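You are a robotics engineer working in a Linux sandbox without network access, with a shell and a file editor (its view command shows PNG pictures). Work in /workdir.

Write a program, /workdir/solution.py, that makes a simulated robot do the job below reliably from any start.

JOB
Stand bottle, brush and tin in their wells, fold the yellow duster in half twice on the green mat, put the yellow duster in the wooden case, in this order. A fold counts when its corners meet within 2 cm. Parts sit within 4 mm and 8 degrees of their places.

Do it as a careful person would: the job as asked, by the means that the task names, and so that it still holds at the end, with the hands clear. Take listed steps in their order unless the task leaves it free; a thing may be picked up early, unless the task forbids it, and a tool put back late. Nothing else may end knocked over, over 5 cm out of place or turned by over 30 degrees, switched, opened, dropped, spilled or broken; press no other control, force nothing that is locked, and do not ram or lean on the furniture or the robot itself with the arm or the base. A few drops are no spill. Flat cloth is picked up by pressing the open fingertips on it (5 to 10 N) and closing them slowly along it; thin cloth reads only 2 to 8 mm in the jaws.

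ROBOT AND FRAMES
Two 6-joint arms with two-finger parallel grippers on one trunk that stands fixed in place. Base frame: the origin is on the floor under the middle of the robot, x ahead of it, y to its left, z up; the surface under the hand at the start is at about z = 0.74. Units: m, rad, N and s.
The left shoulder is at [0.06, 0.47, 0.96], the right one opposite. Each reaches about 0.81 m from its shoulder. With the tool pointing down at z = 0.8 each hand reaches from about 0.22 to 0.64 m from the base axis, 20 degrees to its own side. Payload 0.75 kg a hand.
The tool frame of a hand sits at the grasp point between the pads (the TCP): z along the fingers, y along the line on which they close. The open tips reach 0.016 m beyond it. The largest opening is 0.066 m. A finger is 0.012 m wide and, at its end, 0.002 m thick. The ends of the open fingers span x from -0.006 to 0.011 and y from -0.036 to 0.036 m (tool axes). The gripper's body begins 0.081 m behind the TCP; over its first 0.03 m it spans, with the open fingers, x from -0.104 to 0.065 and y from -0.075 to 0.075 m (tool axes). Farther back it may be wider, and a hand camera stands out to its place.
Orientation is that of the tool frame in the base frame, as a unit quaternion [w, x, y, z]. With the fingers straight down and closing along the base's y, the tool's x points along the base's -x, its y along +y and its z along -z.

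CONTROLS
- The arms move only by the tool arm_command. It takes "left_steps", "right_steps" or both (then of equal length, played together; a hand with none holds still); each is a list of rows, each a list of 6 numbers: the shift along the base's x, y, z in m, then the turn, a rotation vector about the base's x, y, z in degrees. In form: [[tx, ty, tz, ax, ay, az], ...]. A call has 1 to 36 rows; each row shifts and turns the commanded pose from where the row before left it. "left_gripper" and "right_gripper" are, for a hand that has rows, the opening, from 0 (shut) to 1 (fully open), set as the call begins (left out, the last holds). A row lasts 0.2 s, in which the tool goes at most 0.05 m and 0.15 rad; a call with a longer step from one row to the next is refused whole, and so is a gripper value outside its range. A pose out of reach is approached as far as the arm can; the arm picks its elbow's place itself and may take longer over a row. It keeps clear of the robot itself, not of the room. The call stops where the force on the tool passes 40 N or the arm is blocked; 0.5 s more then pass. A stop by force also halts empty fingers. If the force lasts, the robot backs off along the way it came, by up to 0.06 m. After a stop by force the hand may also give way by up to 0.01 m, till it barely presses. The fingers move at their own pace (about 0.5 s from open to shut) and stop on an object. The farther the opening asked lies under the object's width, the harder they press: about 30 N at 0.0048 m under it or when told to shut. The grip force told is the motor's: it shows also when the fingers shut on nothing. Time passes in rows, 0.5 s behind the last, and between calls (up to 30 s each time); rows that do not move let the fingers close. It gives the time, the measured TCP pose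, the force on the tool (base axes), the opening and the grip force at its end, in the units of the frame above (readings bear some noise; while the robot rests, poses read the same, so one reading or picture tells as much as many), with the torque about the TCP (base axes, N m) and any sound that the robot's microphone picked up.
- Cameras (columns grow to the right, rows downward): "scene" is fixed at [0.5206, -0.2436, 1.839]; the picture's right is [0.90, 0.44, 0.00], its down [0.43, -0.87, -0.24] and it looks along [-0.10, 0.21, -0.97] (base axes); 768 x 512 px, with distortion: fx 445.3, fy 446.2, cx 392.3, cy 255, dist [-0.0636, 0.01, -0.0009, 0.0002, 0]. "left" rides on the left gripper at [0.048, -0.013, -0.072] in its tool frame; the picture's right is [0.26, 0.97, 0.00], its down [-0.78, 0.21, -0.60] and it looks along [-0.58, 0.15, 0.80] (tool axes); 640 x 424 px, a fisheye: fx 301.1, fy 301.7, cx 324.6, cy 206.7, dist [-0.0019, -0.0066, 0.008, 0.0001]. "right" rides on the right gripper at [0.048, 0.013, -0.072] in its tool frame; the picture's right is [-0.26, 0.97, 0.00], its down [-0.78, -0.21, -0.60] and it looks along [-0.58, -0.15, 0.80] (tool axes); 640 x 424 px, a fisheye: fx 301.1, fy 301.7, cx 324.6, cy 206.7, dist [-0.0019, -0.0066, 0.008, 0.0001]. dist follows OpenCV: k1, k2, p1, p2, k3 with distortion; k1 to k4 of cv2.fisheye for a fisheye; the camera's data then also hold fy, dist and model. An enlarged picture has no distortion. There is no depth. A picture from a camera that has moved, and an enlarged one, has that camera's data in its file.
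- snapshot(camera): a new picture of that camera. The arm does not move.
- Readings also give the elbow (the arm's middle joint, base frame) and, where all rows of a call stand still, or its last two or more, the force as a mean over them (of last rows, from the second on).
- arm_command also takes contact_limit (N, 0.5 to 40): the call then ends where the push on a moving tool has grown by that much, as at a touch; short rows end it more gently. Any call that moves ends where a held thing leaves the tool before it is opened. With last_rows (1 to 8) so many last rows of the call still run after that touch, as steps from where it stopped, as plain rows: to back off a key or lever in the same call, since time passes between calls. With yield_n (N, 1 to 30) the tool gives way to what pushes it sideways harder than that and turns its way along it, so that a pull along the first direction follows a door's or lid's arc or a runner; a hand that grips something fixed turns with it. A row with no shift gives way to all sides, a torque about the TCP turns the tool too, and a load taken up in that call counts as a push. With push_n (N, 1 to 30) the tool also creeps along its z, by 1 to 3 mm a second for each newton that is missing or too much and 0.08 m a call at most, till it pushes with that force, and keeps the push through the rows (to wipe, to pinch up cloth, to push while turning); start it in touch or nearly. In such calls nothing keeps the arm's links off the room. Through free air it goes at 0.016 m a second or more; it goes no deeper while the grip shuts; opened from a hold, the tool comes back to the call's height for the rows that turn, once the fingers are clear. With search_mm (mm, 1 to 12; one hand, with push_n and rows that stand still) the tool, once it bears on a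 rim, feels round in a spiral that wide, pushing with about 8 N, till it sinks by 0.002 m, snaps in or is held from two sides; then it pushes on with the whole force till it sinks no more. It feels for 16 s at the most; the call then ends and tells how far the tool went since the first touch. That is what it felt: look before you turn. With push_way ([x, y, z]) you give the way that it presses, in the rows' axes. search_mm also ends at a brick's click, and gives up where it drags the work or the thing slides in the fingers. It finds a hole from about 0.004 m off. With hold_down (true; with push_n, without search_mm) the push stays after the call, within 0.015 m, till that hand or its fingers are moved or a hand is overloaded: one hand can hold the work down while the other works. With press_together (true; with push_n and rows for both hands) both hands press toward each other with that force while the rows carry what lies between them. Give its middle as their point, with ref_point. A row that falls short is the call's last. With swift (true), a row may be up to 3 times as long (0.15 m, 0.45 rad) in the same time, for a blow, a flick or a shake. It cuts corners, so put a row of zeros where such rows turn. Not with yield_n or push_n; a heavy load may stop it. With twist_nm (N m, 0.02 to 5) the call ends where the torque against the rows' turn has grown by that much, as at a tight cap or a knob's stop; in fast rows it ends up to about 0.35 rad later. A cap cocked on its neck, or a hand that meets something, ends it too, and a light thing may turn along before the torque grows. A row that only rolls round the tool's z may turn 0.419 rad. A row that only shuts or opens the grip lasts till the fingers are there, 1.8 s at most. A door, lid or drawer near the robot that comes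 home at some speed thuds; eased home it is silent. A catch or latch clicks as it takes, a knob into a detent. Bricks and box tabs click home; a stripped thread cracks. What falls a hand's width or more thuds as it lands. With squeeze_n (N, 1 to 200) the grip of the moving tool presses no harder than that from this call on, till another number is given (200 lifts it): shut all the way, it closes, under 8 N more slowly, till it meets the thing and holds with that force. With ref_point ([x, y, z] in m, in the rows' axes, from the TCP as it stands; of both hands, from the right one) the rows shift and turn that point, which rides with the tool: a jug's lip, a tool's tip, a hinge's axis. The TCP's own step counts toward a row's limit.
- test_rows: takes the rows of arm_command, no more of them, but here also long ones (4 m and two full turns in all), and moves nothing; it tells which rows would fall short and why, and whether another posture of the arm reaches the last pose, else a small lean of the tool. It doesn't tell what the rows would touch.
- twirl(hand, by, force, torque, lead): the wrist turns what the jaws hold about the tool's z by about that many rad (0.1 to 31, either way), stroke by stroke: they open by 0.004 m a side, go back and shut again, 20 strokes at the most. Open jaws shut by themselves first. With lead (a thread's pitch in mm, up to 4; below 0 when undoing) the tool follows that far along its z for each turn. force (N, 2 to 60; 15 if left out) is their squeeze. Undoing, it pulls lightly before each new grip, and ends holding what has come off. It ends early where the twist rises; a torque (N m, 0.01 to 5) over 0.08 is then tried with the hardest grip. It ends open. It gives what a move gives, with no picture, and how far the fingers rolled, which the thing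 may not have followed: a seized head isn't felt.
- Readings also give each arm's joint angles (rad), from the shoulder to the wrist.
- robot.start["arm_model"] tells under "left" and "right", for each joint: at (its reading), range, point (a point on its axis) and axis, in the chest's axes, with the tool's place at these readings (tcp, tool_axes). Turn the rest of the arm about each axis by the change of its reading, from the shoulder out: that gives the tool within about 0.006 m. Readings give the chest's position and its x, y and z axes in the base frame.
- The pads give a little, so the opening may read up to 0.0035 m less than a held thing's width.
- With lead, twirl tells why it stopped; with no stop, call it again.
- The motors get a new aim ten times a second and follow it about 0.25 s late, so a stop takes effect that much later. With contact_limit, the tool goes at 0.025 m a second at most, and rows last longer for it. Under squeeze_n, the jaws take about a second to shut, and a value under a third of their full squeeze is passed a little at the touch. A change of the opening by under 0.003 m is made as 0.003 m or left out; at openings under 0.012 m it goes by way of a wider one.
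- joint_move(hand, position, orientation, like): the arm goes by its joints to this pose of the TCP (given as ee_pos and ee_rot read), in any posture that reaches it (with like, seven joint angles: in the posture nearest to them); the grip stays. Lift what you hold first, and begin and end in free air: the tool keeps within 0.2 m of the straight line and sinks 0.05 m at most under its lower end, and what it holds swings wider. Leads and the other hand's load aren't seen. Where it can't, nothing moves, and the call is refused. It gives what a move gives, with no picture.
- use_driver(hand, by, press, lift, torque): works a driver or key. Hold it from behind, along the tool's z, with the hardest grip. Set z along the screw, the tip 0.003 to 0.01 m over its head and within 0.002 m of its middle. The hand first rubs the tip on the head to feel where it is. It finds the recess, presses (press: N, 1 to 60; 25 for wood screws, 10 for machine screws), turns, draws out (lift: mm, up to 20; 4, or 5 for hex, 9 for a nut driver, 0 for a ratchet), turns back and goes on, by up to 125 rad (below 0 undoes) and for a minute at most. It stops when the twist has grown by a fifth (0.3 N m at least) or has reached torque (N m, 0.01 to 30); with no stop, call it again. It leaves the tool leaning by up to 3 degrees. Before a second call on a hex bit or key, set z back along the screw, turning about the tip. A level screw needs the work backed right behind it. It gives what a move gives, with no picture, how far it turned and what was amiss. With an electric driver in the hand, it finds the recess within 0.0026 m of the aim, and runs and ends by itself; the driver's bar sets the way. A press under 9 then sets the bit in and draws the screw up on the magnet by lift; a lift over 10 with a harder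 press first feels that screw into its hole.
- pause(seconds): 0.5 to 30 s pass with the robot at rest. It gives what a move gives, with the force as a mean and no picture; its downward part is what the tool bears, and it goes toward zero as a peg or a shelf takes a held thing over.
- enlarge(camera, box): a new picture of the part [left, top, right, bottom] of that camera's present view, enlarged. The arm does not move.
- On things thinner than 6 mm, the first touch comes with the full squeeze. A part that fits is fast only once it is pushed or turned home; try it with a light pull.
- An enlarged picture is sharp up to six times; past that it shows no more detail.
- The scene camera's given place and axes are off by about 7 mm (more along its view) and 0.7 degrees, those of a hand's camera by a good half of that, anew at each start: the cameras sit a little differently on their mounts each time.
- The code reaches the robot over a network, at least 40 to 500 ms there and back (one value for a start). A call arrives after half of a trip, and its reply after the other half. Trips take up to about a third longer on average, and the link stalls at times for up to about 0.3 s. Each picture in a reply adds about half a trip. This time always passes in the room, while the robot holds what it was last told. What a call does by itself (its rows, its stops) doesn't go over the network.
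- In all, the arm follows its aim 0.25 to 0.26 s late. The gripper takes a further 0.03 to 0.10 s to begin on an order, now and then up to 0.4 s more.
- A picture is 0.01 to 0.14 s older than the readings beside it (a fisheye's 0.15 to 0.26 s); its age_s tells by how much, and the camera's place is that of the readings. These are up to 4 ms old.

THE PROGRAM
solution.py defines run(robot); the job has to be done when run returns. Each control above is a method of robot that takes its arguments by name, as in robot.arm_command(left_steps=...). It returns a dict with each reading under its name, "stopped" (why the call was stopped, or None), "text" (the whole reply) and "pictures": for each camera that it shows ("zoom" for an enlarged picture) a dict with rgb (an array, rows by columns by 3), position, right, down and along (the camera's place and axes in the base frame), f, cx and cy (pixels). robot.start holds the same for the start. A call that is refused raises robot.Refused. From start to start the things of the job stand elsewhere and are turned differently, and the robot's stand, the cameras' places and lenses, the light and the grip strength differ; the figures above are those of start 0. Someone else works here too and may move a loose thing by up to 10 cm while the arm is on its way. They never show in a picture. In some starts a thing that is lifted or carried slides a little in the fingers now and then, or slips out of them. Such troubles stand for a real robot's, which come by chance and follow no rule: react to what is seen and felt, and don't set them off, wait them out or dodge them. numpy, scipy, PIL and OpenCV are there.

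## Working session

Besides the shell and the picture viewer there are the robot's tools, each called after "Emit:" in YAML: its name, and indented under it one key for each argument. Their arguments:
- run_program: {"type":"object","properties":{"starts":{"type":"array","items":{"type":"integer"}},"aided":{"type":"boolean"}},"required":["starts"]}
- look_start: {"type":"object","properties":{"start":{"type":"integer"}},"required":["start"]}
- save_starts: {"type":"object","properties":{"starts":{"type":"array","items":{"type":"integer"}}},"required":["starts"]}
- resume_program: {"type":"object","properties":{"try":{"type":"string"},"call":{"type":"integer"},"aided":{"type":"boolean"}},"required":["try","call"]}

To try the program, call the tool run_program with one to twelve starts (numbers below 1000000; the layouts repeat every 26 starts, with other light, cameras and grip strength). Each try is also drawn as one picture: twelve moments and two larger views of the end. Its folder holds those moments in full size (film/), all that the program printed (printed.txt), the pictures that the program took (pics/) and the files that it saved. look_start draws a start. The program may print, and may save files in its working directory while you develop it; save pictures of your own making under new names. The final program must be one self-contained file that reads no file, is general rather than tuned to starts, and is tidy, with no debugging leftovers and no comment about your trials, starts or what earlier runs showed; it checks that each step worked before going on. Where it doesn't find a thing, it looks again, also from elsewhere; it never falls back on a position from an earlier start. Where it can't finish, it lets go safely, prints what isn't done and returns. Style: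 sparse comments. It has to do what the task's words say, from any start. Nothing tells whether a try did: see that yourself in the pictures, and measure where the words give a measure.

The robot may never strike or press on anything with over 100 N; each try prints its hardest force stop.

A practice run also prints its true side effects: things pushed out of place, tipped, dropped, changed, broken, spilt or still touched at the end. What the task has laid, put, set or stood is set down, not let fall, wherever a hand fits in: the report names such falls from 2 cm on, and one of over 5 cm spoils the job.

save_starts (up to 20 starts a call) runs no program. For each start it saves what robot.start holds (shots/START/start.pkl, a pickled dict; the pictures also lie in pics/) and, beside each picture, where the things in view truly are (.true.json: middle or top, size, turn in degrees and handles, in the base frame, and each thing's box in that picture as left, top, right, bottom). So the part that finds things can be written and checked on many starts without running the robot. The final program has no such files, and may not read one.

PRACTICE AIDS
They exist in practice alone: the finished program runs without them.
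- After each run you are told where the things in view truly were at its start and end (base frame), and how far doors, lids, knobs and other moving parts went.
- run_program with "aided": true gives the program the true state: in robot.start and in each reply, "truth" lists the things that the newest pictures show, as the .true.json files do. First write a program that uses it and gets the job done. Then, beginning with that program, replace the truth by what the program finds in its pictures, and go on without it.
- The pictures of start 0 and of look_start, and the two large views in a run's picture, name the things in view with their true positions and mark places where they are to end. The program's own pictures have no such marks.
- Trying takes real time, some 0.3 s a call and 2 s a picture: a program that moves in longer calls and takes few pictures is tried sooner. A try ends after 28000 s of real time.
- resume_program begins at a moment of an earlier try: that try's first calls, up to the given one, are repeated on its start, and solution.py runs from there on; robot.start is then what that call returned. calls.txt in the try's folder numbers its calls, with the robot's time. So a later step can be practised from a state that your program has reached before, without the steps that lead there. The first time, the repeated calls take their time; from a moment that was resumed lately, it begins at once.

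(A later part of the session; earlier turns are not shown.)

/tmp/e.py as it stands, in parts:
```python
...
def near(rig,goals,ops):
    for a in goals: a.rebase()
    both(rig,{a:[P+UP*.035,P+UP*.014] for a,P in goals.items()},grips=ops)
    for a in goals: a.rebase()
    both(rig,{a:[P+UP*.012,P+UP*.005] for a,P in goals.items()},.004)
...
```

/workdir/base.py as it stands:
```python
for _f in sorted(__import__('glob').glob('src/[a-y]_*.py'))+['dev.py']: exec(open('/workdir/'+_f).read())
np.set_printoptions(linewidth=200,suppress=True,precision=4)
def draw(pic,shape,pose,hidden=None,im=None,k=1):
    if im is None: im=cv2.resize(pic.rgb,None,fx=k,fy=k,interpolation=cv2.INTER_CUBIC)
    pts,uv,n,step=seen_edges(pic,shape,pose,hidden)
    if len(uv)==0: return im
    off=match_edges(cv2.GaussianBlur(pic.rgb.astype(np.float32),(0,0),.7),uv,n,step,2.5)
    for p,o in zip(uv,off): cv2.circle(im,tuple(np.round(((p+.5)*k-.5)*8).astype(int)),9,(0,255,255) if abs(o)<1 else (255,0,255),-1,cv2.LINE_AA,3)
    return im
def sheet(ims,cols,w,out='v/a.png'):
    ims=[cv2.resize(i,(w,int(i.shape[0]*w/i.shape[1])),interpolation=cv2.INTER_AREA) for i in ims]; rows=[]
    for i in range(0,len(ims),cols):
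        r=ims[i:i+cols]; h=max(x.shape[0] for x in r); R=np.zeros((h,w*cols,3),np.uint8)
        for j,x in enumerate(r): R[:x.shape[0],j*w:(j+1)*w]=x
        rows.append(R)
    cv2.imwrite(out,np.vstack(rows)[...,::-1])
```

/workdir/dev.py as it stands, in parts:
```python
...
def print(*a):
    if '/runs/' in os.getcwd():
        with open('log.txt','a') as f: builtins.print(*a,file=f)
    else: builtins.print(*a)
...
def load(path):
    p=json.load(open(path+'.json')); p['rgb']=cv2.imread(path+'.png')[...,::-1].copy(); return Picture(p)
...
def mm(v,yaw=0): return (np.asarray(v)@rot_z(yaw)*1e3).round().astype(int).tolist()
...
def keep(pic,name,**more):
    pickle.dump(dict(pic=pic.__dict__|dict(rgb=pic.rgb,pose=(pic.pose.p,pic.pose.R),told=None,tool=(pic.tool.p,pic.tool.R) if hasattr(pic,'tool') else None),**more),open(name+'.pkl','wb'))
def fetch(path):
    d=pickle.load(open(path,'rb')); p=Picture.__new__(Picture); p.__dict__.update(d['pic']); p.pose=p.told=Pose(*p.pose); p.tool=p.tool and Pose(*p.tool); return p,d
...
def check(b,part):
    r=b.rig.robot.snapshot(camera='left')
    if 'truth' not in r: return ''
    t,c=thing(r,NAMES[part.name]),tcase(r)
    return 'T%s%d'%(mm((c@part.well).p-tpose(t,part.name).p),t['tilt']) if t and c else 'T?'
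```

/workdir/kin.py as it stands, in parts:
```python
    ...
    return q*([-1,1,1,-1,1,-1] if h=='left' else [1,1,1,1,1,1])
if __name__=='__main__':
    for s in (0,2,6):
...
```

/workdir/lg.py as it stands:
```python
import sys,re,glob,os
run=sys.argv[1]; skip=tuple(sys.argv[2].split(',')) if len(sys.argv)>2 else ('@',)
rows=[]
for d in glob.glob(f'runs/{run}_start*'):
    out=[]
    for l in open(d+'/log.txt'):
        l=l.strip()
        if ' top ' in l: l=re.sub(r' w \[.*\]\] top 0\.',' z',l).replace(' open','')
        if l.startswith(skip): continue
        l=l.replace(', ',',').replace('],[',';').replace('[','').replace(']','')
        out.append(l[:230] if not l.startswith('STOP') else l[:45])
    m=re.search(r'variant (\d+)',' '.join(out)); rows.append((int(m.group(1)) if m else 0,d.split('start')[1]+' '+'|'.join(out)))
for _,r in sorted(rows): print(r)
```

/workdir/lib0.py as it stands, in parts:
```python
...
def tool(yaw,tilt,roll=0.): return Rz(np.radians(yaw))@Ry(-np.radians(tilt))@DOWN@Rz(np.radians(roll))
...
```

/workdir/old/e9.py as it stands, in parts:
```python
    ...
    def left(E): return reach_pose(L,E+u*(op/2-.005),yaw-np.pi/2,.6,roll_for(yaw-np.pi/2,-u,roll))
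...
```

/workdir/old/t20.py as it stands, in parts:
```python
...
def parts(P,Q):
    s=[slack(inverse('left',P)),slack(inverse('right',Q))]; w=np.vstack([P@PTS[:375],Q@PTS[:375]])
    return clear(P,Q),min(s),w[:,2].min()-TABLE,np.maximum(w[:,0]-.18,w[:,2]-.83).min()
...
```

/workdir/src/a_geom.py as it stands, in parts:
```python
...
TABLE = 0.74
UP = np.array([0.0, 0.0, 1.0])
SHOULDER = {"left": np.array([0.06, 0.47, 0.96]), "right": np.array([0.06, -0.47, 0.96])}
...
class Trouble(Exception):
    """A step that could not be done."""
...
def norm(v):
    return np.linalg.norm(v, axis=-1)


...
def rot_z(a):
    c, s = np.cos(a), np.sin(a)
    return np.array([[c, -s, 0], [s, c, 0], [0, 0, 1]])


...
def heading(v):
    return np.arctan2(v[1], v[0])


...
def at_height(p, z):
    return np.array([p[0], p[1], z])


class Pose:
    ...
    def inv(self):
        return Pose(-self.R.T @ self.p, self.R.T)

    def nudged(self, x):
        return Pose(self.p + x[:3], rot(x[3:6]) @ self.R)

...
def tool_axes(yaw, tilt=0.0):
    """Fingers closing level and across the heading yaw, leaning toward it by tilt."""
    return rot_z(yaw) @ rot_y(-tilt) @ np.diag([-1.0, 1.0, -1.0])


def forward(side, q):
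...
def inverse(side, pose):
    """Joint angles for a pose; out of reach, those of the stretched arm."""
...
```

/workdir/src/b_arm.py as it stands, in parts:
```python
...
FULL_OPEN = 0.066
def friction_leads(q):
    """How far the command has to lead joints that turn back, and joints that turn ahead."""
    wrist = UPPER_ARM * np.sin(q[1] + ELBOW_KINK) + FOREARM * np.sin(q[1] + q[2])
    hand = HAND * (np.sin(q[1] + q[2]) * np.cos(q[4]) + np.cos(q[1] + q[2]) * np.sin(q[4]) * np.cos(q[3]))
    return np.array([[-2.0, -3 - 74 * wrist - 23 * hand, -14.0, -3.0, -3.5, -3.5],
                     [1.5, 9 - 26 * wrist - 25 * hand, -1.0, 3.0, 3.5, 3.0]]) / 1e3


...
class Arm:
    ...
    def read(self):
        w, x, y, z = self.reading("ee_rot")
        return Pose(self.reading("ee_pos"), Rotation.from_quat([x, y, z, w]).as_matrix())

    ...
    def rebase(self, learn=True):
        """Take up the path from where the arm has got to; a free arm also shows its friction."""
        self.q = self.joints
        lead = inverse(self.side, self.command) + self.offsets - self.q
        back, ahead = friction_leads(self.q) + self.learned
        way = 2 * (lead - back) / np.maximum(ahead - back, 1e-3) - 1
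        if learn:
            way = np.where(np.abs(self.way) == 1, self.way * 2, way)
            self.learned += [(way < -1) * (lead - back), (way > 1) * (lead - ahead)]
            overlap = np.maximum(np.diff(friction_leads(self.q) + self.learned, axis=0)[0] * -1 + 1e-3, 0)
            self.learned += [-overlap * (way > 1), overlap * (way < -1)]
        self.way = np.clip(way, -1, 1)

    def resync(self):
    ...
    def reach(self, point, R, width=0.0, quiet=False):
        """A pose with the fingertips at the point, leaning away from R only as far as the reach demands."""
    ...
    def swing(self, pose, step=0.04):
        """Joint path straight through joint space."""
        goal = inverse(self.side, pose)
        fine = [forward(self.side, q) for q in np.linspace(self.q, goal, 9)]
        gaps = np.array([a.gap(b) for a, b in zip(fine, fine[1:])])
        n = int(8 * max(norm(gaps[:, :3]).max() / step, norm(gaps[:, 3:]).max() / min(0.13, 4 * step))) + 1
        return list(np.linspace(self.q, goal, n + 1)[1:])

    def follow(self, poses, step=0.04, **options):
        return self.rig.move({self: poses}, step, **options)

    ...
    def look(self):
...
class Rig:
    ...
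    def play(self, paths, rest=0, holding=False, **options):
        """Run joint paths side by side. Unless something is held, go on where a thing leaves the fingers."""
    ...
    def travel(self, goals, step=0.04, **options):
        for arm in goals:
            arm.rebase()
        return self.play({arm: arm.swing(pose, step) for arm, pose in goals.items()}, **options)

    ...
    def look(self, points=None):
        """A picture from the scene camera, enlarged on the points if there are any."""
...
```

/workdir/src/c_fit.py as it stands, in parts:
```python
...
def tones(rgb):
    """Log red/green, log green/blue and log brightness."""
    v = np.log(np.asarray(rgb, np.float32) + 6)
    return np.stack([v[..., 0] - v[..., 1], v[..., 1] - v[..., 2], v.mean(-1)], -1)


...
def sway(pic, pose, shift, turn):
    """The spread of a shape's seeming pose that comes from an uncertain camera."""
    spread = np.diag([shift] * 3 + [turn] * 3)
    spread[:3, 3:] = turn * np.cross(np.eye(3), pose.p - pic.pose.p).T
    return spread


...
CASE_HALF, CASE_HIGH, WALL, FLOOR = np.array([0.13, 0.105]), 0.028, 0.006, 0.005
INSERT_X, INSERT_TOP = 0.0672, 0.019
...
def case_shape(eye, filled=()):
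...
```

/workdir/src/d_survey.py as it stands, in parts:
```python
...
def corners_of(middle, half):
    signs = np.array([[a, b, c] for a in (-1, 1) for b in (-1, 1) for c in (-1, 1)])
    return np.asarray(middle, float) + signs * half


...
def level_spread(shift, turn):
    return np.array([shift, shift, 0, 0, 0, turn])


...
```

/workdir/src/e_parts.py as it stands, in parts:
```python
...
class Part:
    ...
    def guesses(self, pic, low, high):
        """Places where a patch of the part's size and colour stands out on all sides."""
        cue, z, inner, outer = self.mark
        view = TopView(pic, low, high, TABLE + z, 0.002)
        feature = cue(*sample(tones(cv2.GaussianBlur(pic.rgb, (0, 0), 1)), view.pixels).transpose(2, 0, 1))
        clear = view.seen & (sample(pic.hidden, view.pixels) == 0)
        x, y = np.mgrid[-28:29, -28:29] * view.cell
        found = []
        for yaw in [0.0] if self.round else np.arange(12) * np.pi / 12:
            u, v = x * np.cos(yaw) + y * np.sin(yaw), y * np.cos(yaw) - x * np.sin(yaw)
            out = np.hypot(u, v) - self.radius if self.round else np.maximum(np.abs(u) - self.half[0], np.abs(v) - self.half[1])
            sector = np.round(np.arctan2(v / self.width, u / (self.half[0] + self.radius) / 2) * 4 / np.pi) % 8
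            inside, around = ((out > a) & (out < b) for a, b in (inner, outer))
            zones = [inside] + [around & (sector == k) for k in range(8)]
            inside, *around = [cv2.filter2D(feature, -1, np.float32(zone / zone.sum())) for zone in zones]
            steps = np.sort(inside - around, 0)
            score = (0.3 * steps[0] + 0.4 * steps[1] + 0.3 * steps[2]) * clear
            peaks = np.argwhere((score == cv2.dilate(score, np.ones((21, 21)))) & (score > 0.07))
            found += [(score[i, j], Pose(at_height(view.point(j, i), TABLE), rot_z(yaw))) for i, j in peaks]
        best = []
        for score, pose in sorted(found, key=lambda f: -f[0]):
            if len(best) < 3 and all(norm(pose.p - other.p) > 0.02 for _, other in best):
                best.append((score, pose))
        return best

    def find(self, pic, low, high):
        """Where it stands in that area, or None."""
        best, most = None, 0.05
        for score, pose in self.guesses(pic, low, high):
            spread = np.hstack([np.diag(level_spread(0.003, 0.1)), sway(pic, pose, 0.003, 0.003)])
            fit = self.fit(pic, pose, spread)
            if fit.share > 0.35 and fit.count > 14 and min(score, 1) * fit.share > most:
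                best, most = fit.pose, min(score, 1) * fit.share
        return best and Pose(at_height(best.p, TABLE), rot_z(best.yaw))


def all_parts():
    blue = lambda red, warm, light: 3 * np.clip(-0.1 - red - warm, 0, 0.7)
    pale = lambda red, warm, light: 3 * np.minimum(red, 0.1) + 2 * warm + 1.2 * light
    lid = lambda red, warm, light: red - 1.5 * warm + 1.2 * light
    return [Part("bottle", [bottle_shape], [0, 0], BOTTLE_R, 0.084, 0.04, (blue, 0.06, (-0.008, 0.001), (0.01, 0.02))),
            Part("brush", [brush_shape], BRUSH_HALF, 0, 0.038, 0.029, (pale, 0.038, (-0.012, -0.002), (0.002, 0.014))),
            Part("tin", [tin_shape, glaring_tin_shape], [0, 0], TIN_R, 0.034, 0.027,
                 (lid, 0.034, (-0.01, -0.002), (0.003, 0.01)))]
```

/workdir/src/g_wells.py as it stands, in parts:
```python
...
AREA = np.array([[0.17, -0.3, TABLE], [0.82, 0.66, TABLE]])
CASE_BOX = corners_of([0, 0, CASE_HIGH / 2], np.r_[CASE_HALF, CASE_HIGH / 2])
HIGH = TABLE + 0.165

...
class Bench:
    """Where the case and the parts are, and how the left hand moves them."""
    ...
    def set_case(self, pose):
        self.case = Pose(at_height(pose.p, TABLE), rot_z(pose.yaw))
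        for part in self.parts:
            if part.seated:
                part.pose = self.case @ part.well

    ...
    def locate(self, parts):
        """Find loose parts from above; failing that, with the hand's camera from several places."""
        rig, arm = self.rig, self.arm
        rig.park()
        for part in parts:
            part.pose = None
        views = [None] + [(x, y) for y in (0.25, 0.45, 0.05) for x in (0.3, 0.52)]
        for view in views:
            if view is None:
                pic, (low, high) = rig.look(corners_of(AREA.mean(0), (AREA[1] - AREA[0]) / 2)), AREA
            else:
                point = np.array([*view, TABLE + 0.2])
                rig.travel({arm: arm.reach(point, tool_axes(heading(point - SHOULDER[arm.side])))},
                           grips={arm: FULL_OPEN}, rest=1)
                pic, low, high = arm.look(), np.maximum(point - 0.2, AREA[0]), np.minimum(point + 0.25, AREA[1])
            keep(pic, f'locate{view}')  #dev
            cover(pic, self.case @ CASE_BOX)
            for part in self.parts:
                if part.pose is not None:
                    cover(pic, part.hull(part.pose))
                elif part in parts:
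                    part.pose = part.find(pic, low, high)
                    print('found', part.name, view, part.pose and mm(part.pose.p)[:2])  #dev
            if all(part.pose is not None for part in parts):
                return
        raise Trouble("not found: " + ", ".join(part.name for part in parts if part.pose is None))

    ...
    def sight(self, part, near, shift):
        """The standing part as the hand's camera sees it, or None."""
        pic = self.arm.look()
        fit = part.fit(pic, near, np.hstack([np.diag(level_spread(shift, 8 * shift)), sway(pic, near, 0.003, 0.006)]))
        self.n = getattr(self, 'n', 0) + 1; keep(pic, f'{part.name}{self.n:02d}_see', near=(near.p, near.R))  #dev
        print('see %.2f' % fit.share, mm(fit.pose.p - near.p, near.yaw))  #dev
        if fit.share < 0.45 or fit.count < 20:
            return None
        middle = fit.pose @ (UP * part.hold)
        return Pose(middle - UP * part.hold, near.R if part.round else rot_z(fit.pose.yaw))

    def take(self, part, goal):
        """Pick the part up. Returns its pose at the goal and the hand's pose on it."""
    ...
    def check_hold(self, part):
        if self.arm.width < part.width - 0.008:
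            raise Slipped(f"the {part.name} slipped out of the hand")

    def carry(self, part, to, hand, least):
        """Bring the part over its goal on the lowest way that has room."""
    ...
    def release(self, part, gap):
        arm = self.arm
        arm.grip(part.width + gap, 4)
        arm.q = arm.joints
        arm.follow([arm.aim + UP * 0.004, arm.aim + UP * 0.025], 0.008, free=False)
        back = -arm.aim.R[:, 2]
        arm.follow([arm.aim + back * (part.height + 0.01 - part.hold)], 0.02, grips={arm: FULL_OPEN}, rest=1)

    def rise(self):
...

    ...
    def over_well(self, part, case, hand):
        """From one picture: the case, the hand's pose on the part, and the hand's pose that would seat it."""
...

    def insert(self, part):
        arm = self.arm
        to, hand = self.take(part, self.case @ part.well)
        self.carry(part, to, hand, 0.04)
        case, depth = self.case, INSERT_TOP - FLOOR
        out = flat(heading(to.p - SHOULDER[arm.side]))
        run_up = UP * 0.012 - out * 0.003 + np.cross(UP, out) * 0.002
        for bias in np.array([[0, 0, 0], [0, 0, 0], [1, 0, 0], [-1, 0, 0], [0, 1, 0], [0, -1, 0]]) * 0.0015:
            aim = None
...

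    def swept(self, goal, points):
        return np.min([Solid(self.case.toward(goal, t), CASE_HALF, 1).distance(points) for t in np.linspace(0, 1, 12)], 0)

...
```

```bash
cd /workdir; python3 lg.py 041
```

```text
0 case 0.81 0,0 -0.4|found bottle None 523,281|found brush None None|found tin None 601,292|found brush (0.3,0.25) 313,294|work 360,100|wall 0.95 0,2,1 -127,-3|case 0.94 4,-2 -0.9|bottle plan 1.19 tilt 0 -15 -46|see 0.49 2,1,0|see 0.66 0,0,1|see 0.80 -1,0,1|shut 30.7 0,1,-3|carried 57 30.7|EXC Trouble('the case is not in sight of the hand') ('retry',1598),('<lambda>',1603),('insert',1447)
24 case 0.86 0,0 0.2|found bottle None 472,169|found brush None 303,98|found tin None 583,225|work 360,112|bottle plan 1.49 tilt 0 -30 -15|see 0.51 -2,2,0|see 0.62 0,0,1|see 0.74 -1,0,0|shut 30.8 -4,0,-4|carried 19 30.8|brush plan 1.38 tilt 0 -140 0|see 0.89 3,-3,-4|see 0.00 0,0,0|found brush None 265,187|brush plan 1.39 tilt 0 27 0|see 0.97 -3,1,-2|see 0.95 1,2,0|see 0.90 -1,1,0|shut 29.0 1,1,-1|carried 20 29.0|wall 0.93 1,-1,-1 -127,73|case 0.87 4,-6 -0.9|bottle plan 1.41 tilt -16 -15 44|see 0.52 2,0,1|see 0.60 -1,1,1|see 0.60 0,1,1|shut 30.8 -1,-1,-2|carried 58 30.8|e 0.5/0.7/207 -3.9,2.7,-52.9 -0.9,1.2,0.1 T-5,4,-511|e 0.7/0.8/196 1.6,-1.1,-15.3 -0.7,0.7,-0.1 T0,0,-151|e 0.7/0.7/158 -0.3,0.2,-18.7 0.0,-0.1,-0.0 T-2,1,-191|left 0.3 T-1,1,01|in T-1,1,00|brush plan 0.78 tilt 0 0 -91|see 0.63 0,-2,1|see 0.81 1,2,1|see 0.75 -1,1,1|shut 29.3 0,-4,2|carried 39 29.3|e 0.8/1.0/92 3.7,-1.3,-23.9 -1.6,-2.0,0.6 T2,2,-242|e 0.6/0.9/107 1.5,-0.1,-8.9 -0.4,-1.3,-0.3 T0,2,-91|e 0.6/0.9/79 -1.7,0.0,-18.4 -0.2,-0.3,0.3 T-1,2,-191|e 0.6/0.9/87 -2.1,-0.8,-17.4 0.1,-0.1,0.2 T-1,1,-181|e 0.7/1.0/72 -1.0,-0.0,-20.9 1.8,0.2,-0.5 T-1,3,-221|e 0.6/0.9/97 1.8,0.1,-17.2 -1.4,-0.3,0.2 T1,3,-181|left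 10.0 T1,7,-811|e 0.6/1.0/56 3.0,1.6,-37.6 3.6,-0.9,0.0 T2,2,-3512|e 0.7/0.9/111 0.8,-0.4,-13.9 -0.2,-1.4,-0.7 T0,1,-143|e 0.9/0.9/118 0.1,-2.5,-12.4 -2.8,-0.1,0.0 T-1,0,-133|e 0.8/1.0/95 2.6,6.3,-17.1 0.1,-0.7,-0.4 T2,6,-171|e 0.8/0.9/96 -4.0,-7.9,-18.7 -3.3,0.5,0.9 T-5,-5,-181|e 0.8/1.0/82 2.5,7.4,-20.0 4.5,-0.7,-0.8 T2,6,-194|left 14.5 T-8,0,-143|e 0.9/1.0/54 1.0,-7.2,-32.3 -0.4,0.4,0.9 T-1,-5,-331|e 0.7/0.9/105 5.6,-0.1,-14.3 -0.7,-2.6,-0.7 T3,1,-143|e 0.7/0.9/93 -4.8,-1.0,-14.9 -1.0,0.9,0.6 T-7,1,-150|e 0.6/1.0/93 3.0,6.3,-18.1 1.7,-0.5,-0.3 T1,5,-182|e 0.7/0.8/93 -3.5,-5.8,-17.7 -0.8,0.5,0.3 T-5,-4,-181|e 0.6/1.0/92 2.3,5.4,-18.6 1.2,-1.1,-0.4 T0,5,-192|left 14.1 T-9,0,-142|e 0.7/1.0/55 -3.7,-7.9,-33.6 -0.5,0.7,0.6 T-3,-5,-341|e 0.8/0.9/121 4.0,4.6,-14.3 0.8,-2.2,-1.1 T4,5,-152|e 0.6/0.9/105 -3.8,-3.1,-14.5 -0.4,0.7,1.0 T-3,-2,-151|e 0.7/0.9/102 3.2,3.2,-16.8 -0.4,-0.9,-0.5 T3,3,-181|e 0.7/0.9/86 -6.1,-1.6,-21.3 0.1,0.9,0.7 T-5,-1,-221|e 0.8/0.9/115 4.0,2.5,-16.5 -0.2,-1.0,-0.8 T4,2,-171|left 13.1 T-6,-1,-142|e 0.6/1.0/54 0.6,-4.3,-35.8 0.1,0.5,0.8 T-1,-5,-361|e 0.8/0.9/122 4.6,2.9,-14.0 -1.0,-2.3,-0.9 T3,1,-143|e 0.6/0.9/106 -4.7,-3.4,-15.2 -3.3,0.7,1.0 T-6,-5,-150|e 0.7/0.8/74 2.3,5.1,-17.4 3.1,-1.0,-0.8 T1,0,-184|e 0.7/0.8/93 -3.9,-5.8,-18.1 -0.8,0.9,0.9 T-5,-7,-190|e 0.7/0.9/90 2.8,3.3,-17.8 1.0,-0.8,-1.0 T1,1,-192|left 14.4 T-6,-3,-151|e 0.7/1.0/54 -0.6,-8.3,-34.5 -0.6,0.4,1.0 T-2,-6,-341|e 0.6/0.9/106 2.8,2.8,-15.0 -0.7,-2.2,-1.3 T0,4,-153|e 0.7/0.9/95 -3.4,-3.1,-14.5 -0.6,0.7,1.0 T-5,-2,-150|e 0.6/1.0/92 3.2,3.2,-15.8 0.1,-0.9,-0.6 T2,4,-162|e 0.7/0.9/85 -4.1,-3.2,-18.9 -0.2,0.6,0.8 T-5,-2,-200|e 0.6/1.0/95 2.8,3.6,-17.6 0.8,-0.8,-0.9 T1,4,-192|left 13.2 T-7,0,-142|in T-1,-11,-813|tin plan 0.51 tilt 0 105 -46|see 0.96 3,1,0|see 0.89 2,2,-2|see 0.97 0,0,2|shut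 38.3 2,0,-3|carried 60 38.3|e 0.8/0.8/127 0.9,2.3,-51.4 -0.5,-0.8,-0.0 T-2,3,-501|e 1.0/0.7/64 1.5,-1.8,-14.6 0.0,0.6,-0.1 T0,-1,-151|e 0.9/0.8/101 7.3,8.2,-16.9 2.6,-1.8,0.1 T5,8,-173|e 0.9/0.9/93 -8.4,-6.1,-18.5 -1.7,2.4,-0.1 T-8,-5,-203|e 0.9/0.9/108 7.4,7.3,-18.0 2.5,-1.8,0.1 T6,6,-193|e 0.9/0.9/95 -8.7,-8.5,-20.0 -2.2,2.2,0.0 T-9,-8,-213|left 12.6 T4,8,-144|e 0.8/0.8/115 -4.2,-0.7,-36.7 3.7,-0.6,0.1 T-4,-2,-384|e 0.9/1.0/95 3.6,-2.2,-16.0 -0.4,-0.1,0.1 T3,-1,-162|e 0.8/0.9/111 6.3,7.0,-17.6 2.0,-1.5,-0.0 T7,6,-194|e 0.9/0.9/98 -9.1,-5.9,-20.6 -1.8,1.7,-0.1 T-8,-6,-233|e 0.9/0.9/109 8.5,7.8,-19.5 2.0,-2.2,-0.0 T8,7,-214|e 0.9/0.9/91 -8.4,-8.6,-18.6 -2.3,1.7,0.0 T-8,-8,-203|left 14.1 T6,8,-164|e 0.9/0.9/121 -2.2,-0.1,-38.9 3.1,-1.1,-0.0 T-4,-1,-404|e 0.8/1.0/92 4.8,-3.3,-15.3 -0.5,-0.3,-0.0 T2,-2,-152|e 0.9/0.9/108 2.5,6.0,-16.7 1.4,-0.8,-0.1 T1,5,-183|e 0.9/0.9/97 -4.6,-4.7,-18.0 -1.4,1.1,0.1 T-6,-5,-202|e 0.9/0.9/112 8.0,9.2,-19.8 2.5,-1.8,-0.0 T6,7,-214|e 0.9/0.9/98 -9.1,-6.8,-23.0 -1.4,2.6,-0.1 T-9,-9,-263|left 11.7 T6,5,-154|e 0.9/0.8/115 -5.9,-2.0,-38.5 4.0,-0.5,-0.0 T-4,-3,-404|e 0.9/0.7/68 2.8,-1.1,-16.9 0.4,0.7,0.1 T6,-1,-182|e 0.8/0.9/76 13.8,-0.4,-13.6 0.6,-3.6,-0.0 T15,0,-165|e 0.9/0.9/83 -6.6,-8.3,-20.0 -1.3,2.4,-0.1 T-4,-7,-222|e 0.9/0.9/88 10.2,4.2,-18.6 2.0,-1.7,-0.0 T12,4,-204|e 1.0/0.8/78 -5.3,-9.7,-20.8 -1.5,2.2,-0.0 T-2,-9,-233|left 12.3 T11,4,-145|e 0.9/0.8/89 1.8,-4.7,-35.3 1.6,-2.4,0.0 T2,-6,-395|e 0.9/0.7/61 3.4,-3.1,-15.6 -0.2,0.2,0.0 T4,-4,-183|e 0.8/0.8/103 8.3,8.4,-22.8 3.0,-1.4,0.0 T9,6,-254|e 0.9/0.8/68 -4.7,-9.9,-18.8 -2.1,1.5,-0.1 T-3,-11,-224|e 0.9/0.8/91 7.6,5.8,-21.3 2.0,-1.7,-0.0 T9,3,-244|e 1.0/0.8/62 -3.8,-11.7,-15.4 -3.1,0.9,0.0 T-2,-12,-185|left 12.9 T7,6,-164|e 0.9/0.9/115 -4.9,-2.0,-37.6 3.0,-1.1,-0.1 T-4,-1,-414|e 0.9/0.7/64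 3.3,-1.8,-20.7 -0.7,-0.2,-0.0 T5,0,-243|e 0.9/0.8/82 8.0,5.8,-18.5 1.9,-2.4,-0.0 T9,6,-214|e 0.9/0.8/82 -6.9,-5.1,-22.6 -2.0,2.1,-0.0 T-6,-5,-253|e 0.9/0.8/66 9.1,4.9,-17.6 1.7,-2.5,-0.1 T8,4,-204|e 0.9/0.8/67 -4.1,-6.6,-18.7 -2.5,2.0,0.0 T-3,-4,-213|left 23.5 T4,9,-264|in T-2,0,00
8 case 0.89 0,0 0.5|found bottle None 699,257|found brush None 572,409|found tin None 463,424|work 460,230|wall 0.85 2,-1,-3 -127,43|case 0.76 1,0 -0.7|bottle plan 1.23 tilt 32 -15 -121|see 0.86 -1,2,1|see 0.86 0,1,1|see 0.68 0,0,0|shut 30.6 -1,-1,0|carried 59 30.6|e 0.6/0.6/112 9.0,-2.6,-49.2 -2.0,-2.2,0.1 T6,-2,-503|e 0.6/0.6/54 2.0,-2.5,-17.5 -1.2,-1.6,-0.0 T-1,-2,-183|e 0.6/0.6/61 0.3,2.3,-19.8 -0.1,0.0,0.1 T-1,2,-201|e 0.6/0.7/64 0.2,1.3,-18.9 0.3,0.1,0.0 T-1,0,-192|e 0.6/0.6/59 0.8,0.8,-19.6 -0.3,-0.1,0.0 T-1,0,-201|e 0.6/0.6/58 1.2,0.5,-19.1 0.1,-0.1,0.0 T0,0,-202|left -0.9 T-1,1,02|in T-2,-2,00|brush plan 0.75 tilt 0 14 -91|see 0.98 2,1,-2|see 0.88 0,1,-2|see 0.84 0,1,1|shut 29.0 1,-1,-1|carried 121 29.0|e 0.8/0.8/79 -8.3,3.6,-116.0 -0.4,-1.8,1.3 T-10,3,-1152|e 0.8/0.9/93 -0.1,1.0,-19.0 0.3,-1.4,0.5 T-2,2,-192|e 0.8/0.9/95 0.4,1.0,-17.6 -0.2,-0.0,0.0 T-1,2,-180|e 0.8/1.0/95 0.3,0.6,-19.7 0.1,0.3,-0.0 T-1,1,-201|left 6.9 T-1,0,-711|e 0.7/0.9/73 2.9,-5.1,-27.7 2.7,-0.5,-0.3 T2,-2,-3111|e 0.8/0.9/100 0.5,4.8,-18.8 1.1,-1.4,-0.1 T-1,6,-229|e 0.8/1.0/67 -0.6,-0.3,-26.1 -0.2,0.1,0.1 T-2,3,-228|left 11.3 T-2,3,-812|e 0.6/0.8/97 4.5,-8.0,-29.6 -1.1,-0.5,0.0 T2,-4,-3411|e 0.7/0.8/76 -1.3,-0.3,-22.9 0.3,-1.2,-0.0 T-4,6,-2413|e 0.6/0.8/103 0.4,6.1,-14.1 0.1,-0.1,0.2 T-2,8,-2012|e 0.7/0.8/94 0.9,0.0,-18.0 -0.0,-0.1,-0.2 T-1,3,-2412|e 0.7/0.9/78 -0.1,-0.6,-24.8 -0.3,0.2,-0.1 T-2,4,-2512|left 14.0 T-3,9,-151|e 0.8/1.0/48 1.9,-2.0,-38.4 -1.2,-0.4,-0.0 T2,0,-390|e 0.8/1.0/91 -1.4,4.9,-18.7 0.3,-1.1,-0.1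 T-1,4,-192|e 0.9/1.0/106 -0.2,1.3,-19.3 0.0,0.0,-0.1 T0,1,-201|e 0.9/1.0/109 -0.4,1.8,-19.3 -0.2,-0.0,0.4 T0,1,-201|e 0.9/1.0/94 1.2,0.4,-18.0 0.1,0.0,-0.1 T2,0,-181|e 0.8/1.0/108 -0.6,1.5,-19.6 0.1,0.1,0.0 T0,1,-201|left 6.4 T-1,-1,-711|e 0.7/0.9/91 4.1,-5.0,-25.6 0.4,-0.5,-0.0 T3,-6,-3010|e 0.8/1.0/85 -2.5,0.2,-23.7 0.8,-1.0,0.1 T-3,2,-2511|e 0.7/0.8/107 1.1,4.2,-15.1 0.1,-0.0,-0.3 T1,3,-1910|e 0.7/1.0/84 -1.7,0.6,-22.8 -0.3,-0.1,0.6 T-2,0,-2310|e 0.7/1.0/68 -0.4,-0.5,-23.5 -0.5,0.1,-0.1 T0,0,-1910|left 11.5 T0,0,-711|e 0.7/0.9/93 2.8,-7.3,-26.0 -0.2,-0.4,-0.3 T2,-4,-3011|e 0.7/0.9/73 -1.8,2.4,-24.5 0.6,-0.9,0.2 T-3,6,-2511|e 0.7/0.8/93 1.1,2.7,-15.1 0.2,-0.5,-0.1 T0,5,-1911|e 0.7/0.8/94 -0.4,-0.2,-18.2 -0.2,0.2,-0.2 T-1,3,-2311|left 2.6 T-1,3,-811|in T-1,3,-812|tin plan 0.49 tilt 0 0 -46|see 1.00 0,3,-2|see 0.94 0,1,-2|see 0.94 0,0,1|shut 38.3 -1,-1,-1|carried 61 38.2|e 1.0/0.7/84 -7.2,4.2,-49.9 -0.1,-0.0,0.0 T-9,5,-490|e 0.9/0.9/88 2.7,1.2,-14.6 -0.3,-0.3,-0.0 T1,2,-140|e 1.0/0.9/96 1.7,1.4,-16.0 -0.2,-0.8,-0.1 T-1,1,-160|e 1.0/0.9/105 -0.7,0.5,-22.5 0.3,0.8,0.1 T-2,0,-231|e 1.0/0.9/105 -0.6,0.4,-19.7 0.0,0.2,-0.0 T-2,0,-200|left 13.2 T-4,2,-141|e 1.0/0.9/122 -3.8,-2.8,-36.7 0.7,0.6,0.0 T-6,-3,-361|e 1.0/0.9/86 2.4,2.1,-14.9 -0.6,0.1,0.0 T0,2,-150|e 0.9/0.9/82 2.9,-0.5,-17.0 0.2,-1.1,-0.0 T0,0,-161|e 0.9/0.8/92 -1.2,-0.2,-19.0 -0.4,0.1,0.1 T-4,1,-181|e 0.9/0.9/92 2.4,1.8,-18.7 -0.1,-0.5,-0.0 T-1,2,-181|e 1.0/0.9/100 -1.8,-0.5,-18.4 -0.3,0.3,-0.1 T-5,0,-171|left 15.3 T-6,4,-153|e 0.9/0.9/124 -2.2,-2.2,-36.1 0.8,0.6,0.0 T-6,-2,-352|e 0.9/0.8/74 4.3,-0.3,-12.2 -0.7,-0.6,-0.0 T-1,1,-111|e 1.0/0.9/105 1.0,2.7,-19.8 0.4,-0.2,0.0 T-4,3,-192|e 0.9/0.9/108 -2.1,-0.4,-19.1 -0.3,0.0,-0.0 T-7,1,-181|e 0.9/0.9/98 1.5,2.1,-18.3 0.3,-0.2,0.0 T-3,3,-172|e 1.0/0.9/100 -1.3,-0.9,-19.0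 -0.4,0.4,-0.0 T-6,0,-182|left 16.2 T-8,7,-153|e 1.0/0.9/131 -6.8,-0.5,-35.8 1.0,0.7,-0.0 T-8,0,-353|e 1.0/0.8/83 2.8,1.4,-15.9 -0.4,-0.2,-0.1 T1,2,-151|e 1.0/0.9/88 2.6,2.2,-16.6 0.3,-0.4,-0.0 T1,3,-151|e 1.0/0.8/70 -0.7,-0.8,-17.6 -0.1,0.2,0.1 T-3,0,-161|e 1.0/0.9/99 -0.3,2.5,-18.4 0.5,-0.1,-0.1 T-2,3,-181|e 0.9/0.9/101 -2.5,-0.5,-21.0 -0.1,0.6,0.1 T-4,0,-201|left 2.7 T-3,1,-21|in T-2,0,00
```

```bash
cd /workdir; cat > t10.py <<'E'
exec(open('base.py').read()); import glob
for s,n,k in((24,'tin',7),(8,'brush',6)):
    for f in sorted(glob.glob(f'runs/041_start{s}/{n}*_over.pkl'))[:k]:
        p,d=fetch(f); print(f[-16:-9],(p.q*1e3).round().astype(int).tolist(),mm(p.tool.p))
E
python3 t10.py; grep -n "" runs/041_start8/calls.txt | sed -n 58,72p | cut -c1-200; ls runs/041_start8/pics | sed -n 60,76p | tr '\n' ' '
```

```text
4/tin57 [-851, 1083, 577, 26, 1512, 29] [458, 31, 822]
4/tin58 [-853, 1066, 734, 37, 1358, 56] [456, 35, 786]
4/tin59 [-846, 1096, 664, -26, 1407, 62] [452, 27, 789]
4/tin60 [-851, 1108, 631, 80, 1439, 44] [465, 39, 792]
4/tin61 [-846, 1112, 626, -24, 1449, 61] [451, 28, 791]
4/tin62 [-850, 1130, 584, 84, 1484, 44] [465, 41, 793]
4/tin63 [-824, 1101, 588, -24, 1491, 61] [462, 35, 808]
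brush13 [-467, 826, 843, 22, 1473, 1145] [558, 227, 891]
brush14 [-466, 886, 1059, 9, 1183, 1137] [550, 228, 795]
brush15 [-473, 871, 1094, 26, 1146, 1114] [549, 228, 794]
brush16 [-471, 860, 1108, 23, 1135, 1117] [549, 229, 796]
brush17 [-467, 837, 1114, 22, 1168, 1118] [546, 233, 807]
brush18 [-486, 900, 1022, 46, 1225, 1090] [549, 224, 798]
58:58 78.2 s snapshot
59:59 79.9 s arm_command
60:60 80.0 s snapshot
61:61 81.9 s arm_command
62:62 83.2 s arm_command
63:63 85.0 s arm_command
64:64 90.7 s arm_command
65:65 90.7 s snapshot
66:66 91.1 s snapshot
67:67 95.5 s arm_command
68:68 95.5 s snapshot
69:69 95.8 s snapshot
70:70 97.8 s arm_command
71:71 97.9 s snapshot
72:72 98.2 s snapshot
081_left.png 082_left.json 082_left.png 085_left.json 085_left.png 086_left.json 086_left.png 088_left.json 088_left.png 089_left.json 089_left.png 092_left.json 092_left.png 094_left.json 094_left.png 095_left.json 095_left.png 
```

```bash
cd /workdir; cat > t10.py <<'E'
exec(open('base.py').read()); import glob
ims=[]
p,d=fetch(sorted(glob.glob('runs/041_start0/bottle*_over.pkl'))[0]); c=Pose(*d['case']); ims.append(draw(p,case_shape,c,p.hidden))
t0=json.load(open('runs/041_start8/pics/'+sorted(os.listdir('runs/041_start8/pics'))[0])); 
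ref,_=fetch('runs/041_start8/brush16_over.pkl'); fs=sorted(glob.glob('runs/041_start8/pics/*left.png')); i=int(np.argmin([np.abs(cv2.imread(f)[...,::-1].astype(int)-ref.rgb).mean() for f in fs]))
for f in fs[i],fs[i+2]: ims.append(cv2.imread(f)[...,::-1])
p,d=fetch('runs/041_start0/locateNone.pkl'); ims.append(p.rgb)
sheet(ims,2,700)
E
python3 t10.py
```

```text
(no output)
```

View /workdir/v/a.png

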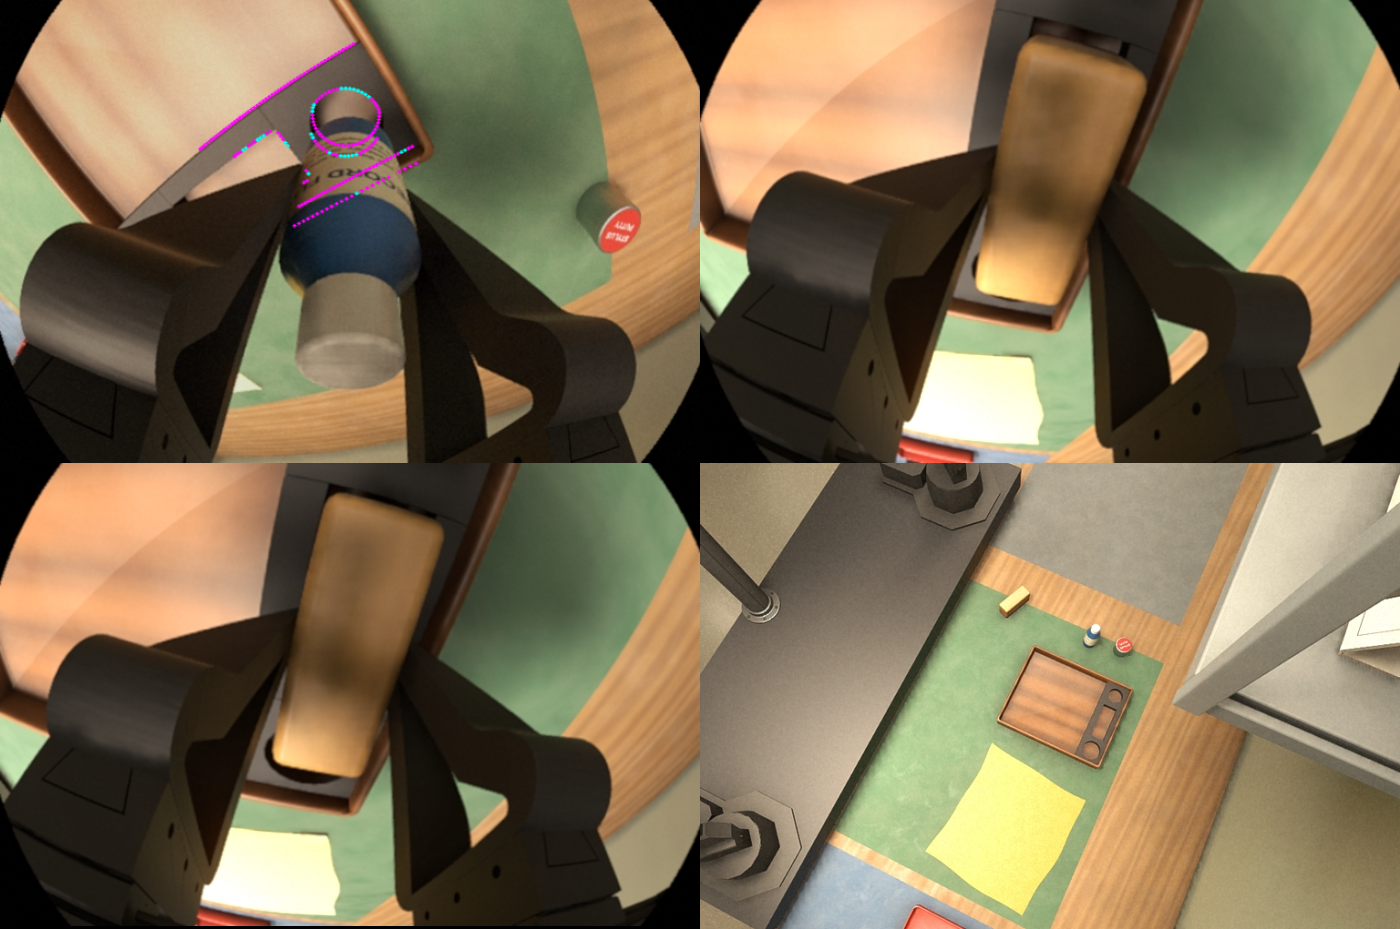

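```bash
cd /workdir; python3 - <<'E'
s=open('src/b_arm.py').read()
old=s[s.index("            self.learned += [(way < -1)"):s.index("        self.way = np.clip(way, -1, 1)")]
s=s.replace(old,'''            self.learned += [(way < -1) * (lead - back), (way > 1) * (lead - ahead)]
            wider, most = self.learned[1] - self.learned[0], 0.4 * np.diff(friction_leads(self.q), axis=0)[0]
            excess = wider - np.clip(wider, -most, most)
            self.learned += [excess * (way >= 0), -excess * (way < 0)]
''')
open('src/b_arm.py','w').write(s)
s=open('src/g_wells.py').read()
i=s.index("    def insert(self, part):"); j=s.index("    def swept(")
s=s[:i]+'''    def line_up(self, part, case, hand, bias):
        """Steer the part to just over its well. Each joint comes from one side, so that friction acts alike each time."""
        arm, aim = self.arm, None
        for step in range(6):
            self.check_hold(part)
            case, hand, seat = self.over_well(part, case, hand)
            if case is None:
                raise Trouble("the case is not in sight of the hand")
            miss = arm.pose.gap(seat + bias + UP * HOVER)
            gap = (seat @ hand.inv()).p + bias - part.pose.p
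            self.log.append('%.1f,%.1f,%.0f' % tuple(gap * 1e3))  #dev
            if step == 5 or step and norm(gap[:2]) < 0.0006 and abs(miss[5]) < 0.012 and abs(miss[2]) < 0.003:
                return case, hand, seat, aim + UP * gap[2]
            if aim is None:
                arm.rebase(learn=False)
                aim = arm.aim
                down = inverse(arm.side, seat) - inverse(arm.side, seat + UP * HOVER)
                run_up = np.array([-0.005, 0, 0, -0.008, 0, -0.008]) - 0.6 * down
                run_up[2] -= 0.007 * np.sign(down[2])
            elif norm(miss[3:5]) < 0.02:
                miss = np.r_[gap + UP * HOVER, 0, 0, miss[5]]
            aim = aim.nudged(miss)
            q = inverse(arm.side, aim)
            start = arm.swing(forward(arm.side, q + run_up), 0.012)
            self.rig.play({arm: start + start[-1:] + list(np.linspace(q + run_up, q, 4)[1:])}, 1, True)

    def insert(self, part):
        arm = self.arm
        to, hand = self.take(part, self.case @ part.well)
        self.carry(part, to, hand, 0.04)
        case = self.case
        for bias in np.array([[0, 0, 0], [0, 1, 0], [-1, 0, 0], [1, 0, 0], [0, -1, 0]]) * 0.0012:
            self.log = []  #dev
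            case, hand, seat, aim = self.line_up(part, case, hand, bias)
            t0, p0 = check(self, part), arm.pose.p  #dev
            arm.follow([aim + UP * 0.008], 0.004, free=False, holding=True, rest=1)
            p1 = arm.pose.p  #dev
            arm.follow([aim - UP * 0.001], 0.005, free=False, holding=True, rest=1)
            left = arm.pose.p[2] - seat.p[2]
            print(len(self.log), ' '.join(self.log[-2:]), self.info, t0, 'drift', np.round((p1 - p0) * 1e3, 1).tolist(), 'left %.1f' % (left * 1e3), check(self, part))  #dev
            if left < 0.004:
                break
            arm.follow([aim + UP * 0.035], 0.01, free=False, holding=True, rest=1)
        self.release(part, 0.005)
        part.seated = True
        self.set_case(self.case)
        print('IN', check(self, part))  #dev
        self.rise()

'''+s[j:]
s=s.replace("HIGH = TABLE + 0.165","HIGH, HOVER = TABLE + 0.165, INSERT_TOP - FLOOR + 0.004")
s=s.replace('''        print('see %.2f' % fit.share, mm(fit.pose.p - near.p, near.yaw))  #dev
''','''        (fit.share < .5 or norm(fit.pose.p - near.p) > .007) and print('see %.2f' % fit.share, mm(fit.pose.p - near.p, near.yaw))  #dev
''').replace('''print('found', part.name, view, part.pose and mm(part.pose.p)[:2])''','''(view or not part.pose) and print('found', part.name, view, part.pose and mm(part.pose.p)[:2])''')
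old=s[s.index("        views = [None]"):s.index("            keep(pic, f'locate")]
s=s.replace(old,'''        for view in [None] + [(x, y) for y in (0.25, 0.45, 0.05) for x in (0.3, 0.52)]:
            if view is None:
                pic, (low, high) = rig.look(), AREA
            else:
                point = np.array([*view, TABLE + 0.2])
                rig.travel({arm: arm.reach(point, tool_axes(heading(point - SHOULDER[arm.side])))},
                           grips={arm: FULL_OPEN}, rest=1)
                pic, low, high = arm.look(), np.maximum(point - 0.2, AREA[0]), np.minimum(point + 0.25, AREA[1])
            closer = None if view else lambda pose: rig.look(corners_of(pose.p + UP * 0.04, 0.06))
''').replace("part.find(pic, low, high)","part.find(pic, low, high, closer)")
open('src/g_wells.py','w').write(s)
s=open('src/e_parts.py').read()
old=s[s.index("    def find(self"):s.index("def all_parts")]
s=s.replace(old,'''    def find(self, pic, low, high, closer=None):
        """Where it stands in that area, or None. closer takes a picture of a place."""
        for pose in self.guesses(pic, low, high):
            view = closer(pose) if closer else pic
            fit = self.fit(view, pose, np.hstack([np.diag(level_spread(0.003, 0.1)), sway(view, pose, 0.003, 0.003)]))
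            if fit.share > 0.4 and fit.count > 14:
                return Pose(at_height(fit.pose.p, TABLE), rot_z(fit.pose.yaw))
        return None


''').replace('''            if len(best) < 3 and all(norm(pose.p - other.p) > 0.02 for _, other in best):
                best.append((score, pose))''','''            if len(best) < 3 and all(norm(pose.p - other.p) > 0.02 for other in best):
                best.append(pose)''')
open('src/e_parts.py','w').write(s)
E
cat > t10.py <<'E'
exec(open('base.py').read()); import glob
class A: pass
def replay(f):
    p,d=fetch(f); b=Bench.__new__(Bench); b.parts=all_parts(); b.n=0; b.case=Pose(*d['case']); b.arm=A(); b.arm.look=lambda:p
    part=next(x for x in b.parts if x.name in os.path.basename(f))
    for x in b.parts[:b.parts.index(part)]: x.seated=True
    global keep; keep=lambda *a,**k:0
    c,h,seat=b.over_well(part,b.case,Pose(*d['hand'])); filled=[x.name for x in b.parts if x.seated]
    im=draw(p,lambda e:case_shape(e,filled),c or b.case,p.hidden); im=draw(p,part.shapes[0],part.pose,None,im=im); im[p.hidden>0]=im[p.hidden>0]*.8
    return b.info,im
if __name__=='__main__':
    i,im=replay(sorted(glob.glob('runs/041_start0/bottle*_over.pkl'))[0]); print(i)
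    p,d=fetch(sorted(glob.glob('runs/041_start0/bottle*_over.pkl'))[0]); T=tones(p.rgb); print(T[20,250],T[70,300],T[100,315],T[150,230],T[140,350])
E
python3 t10.py
```

```text
0.6/0.3/41
[0.1355 0.2001 5.2411] [0.1361 0.1217 4.5692] [0.2007 0.2139 4.9009] [0.1691 0.2036 5.2355] [0.1355 0.3094 4.7623]
```

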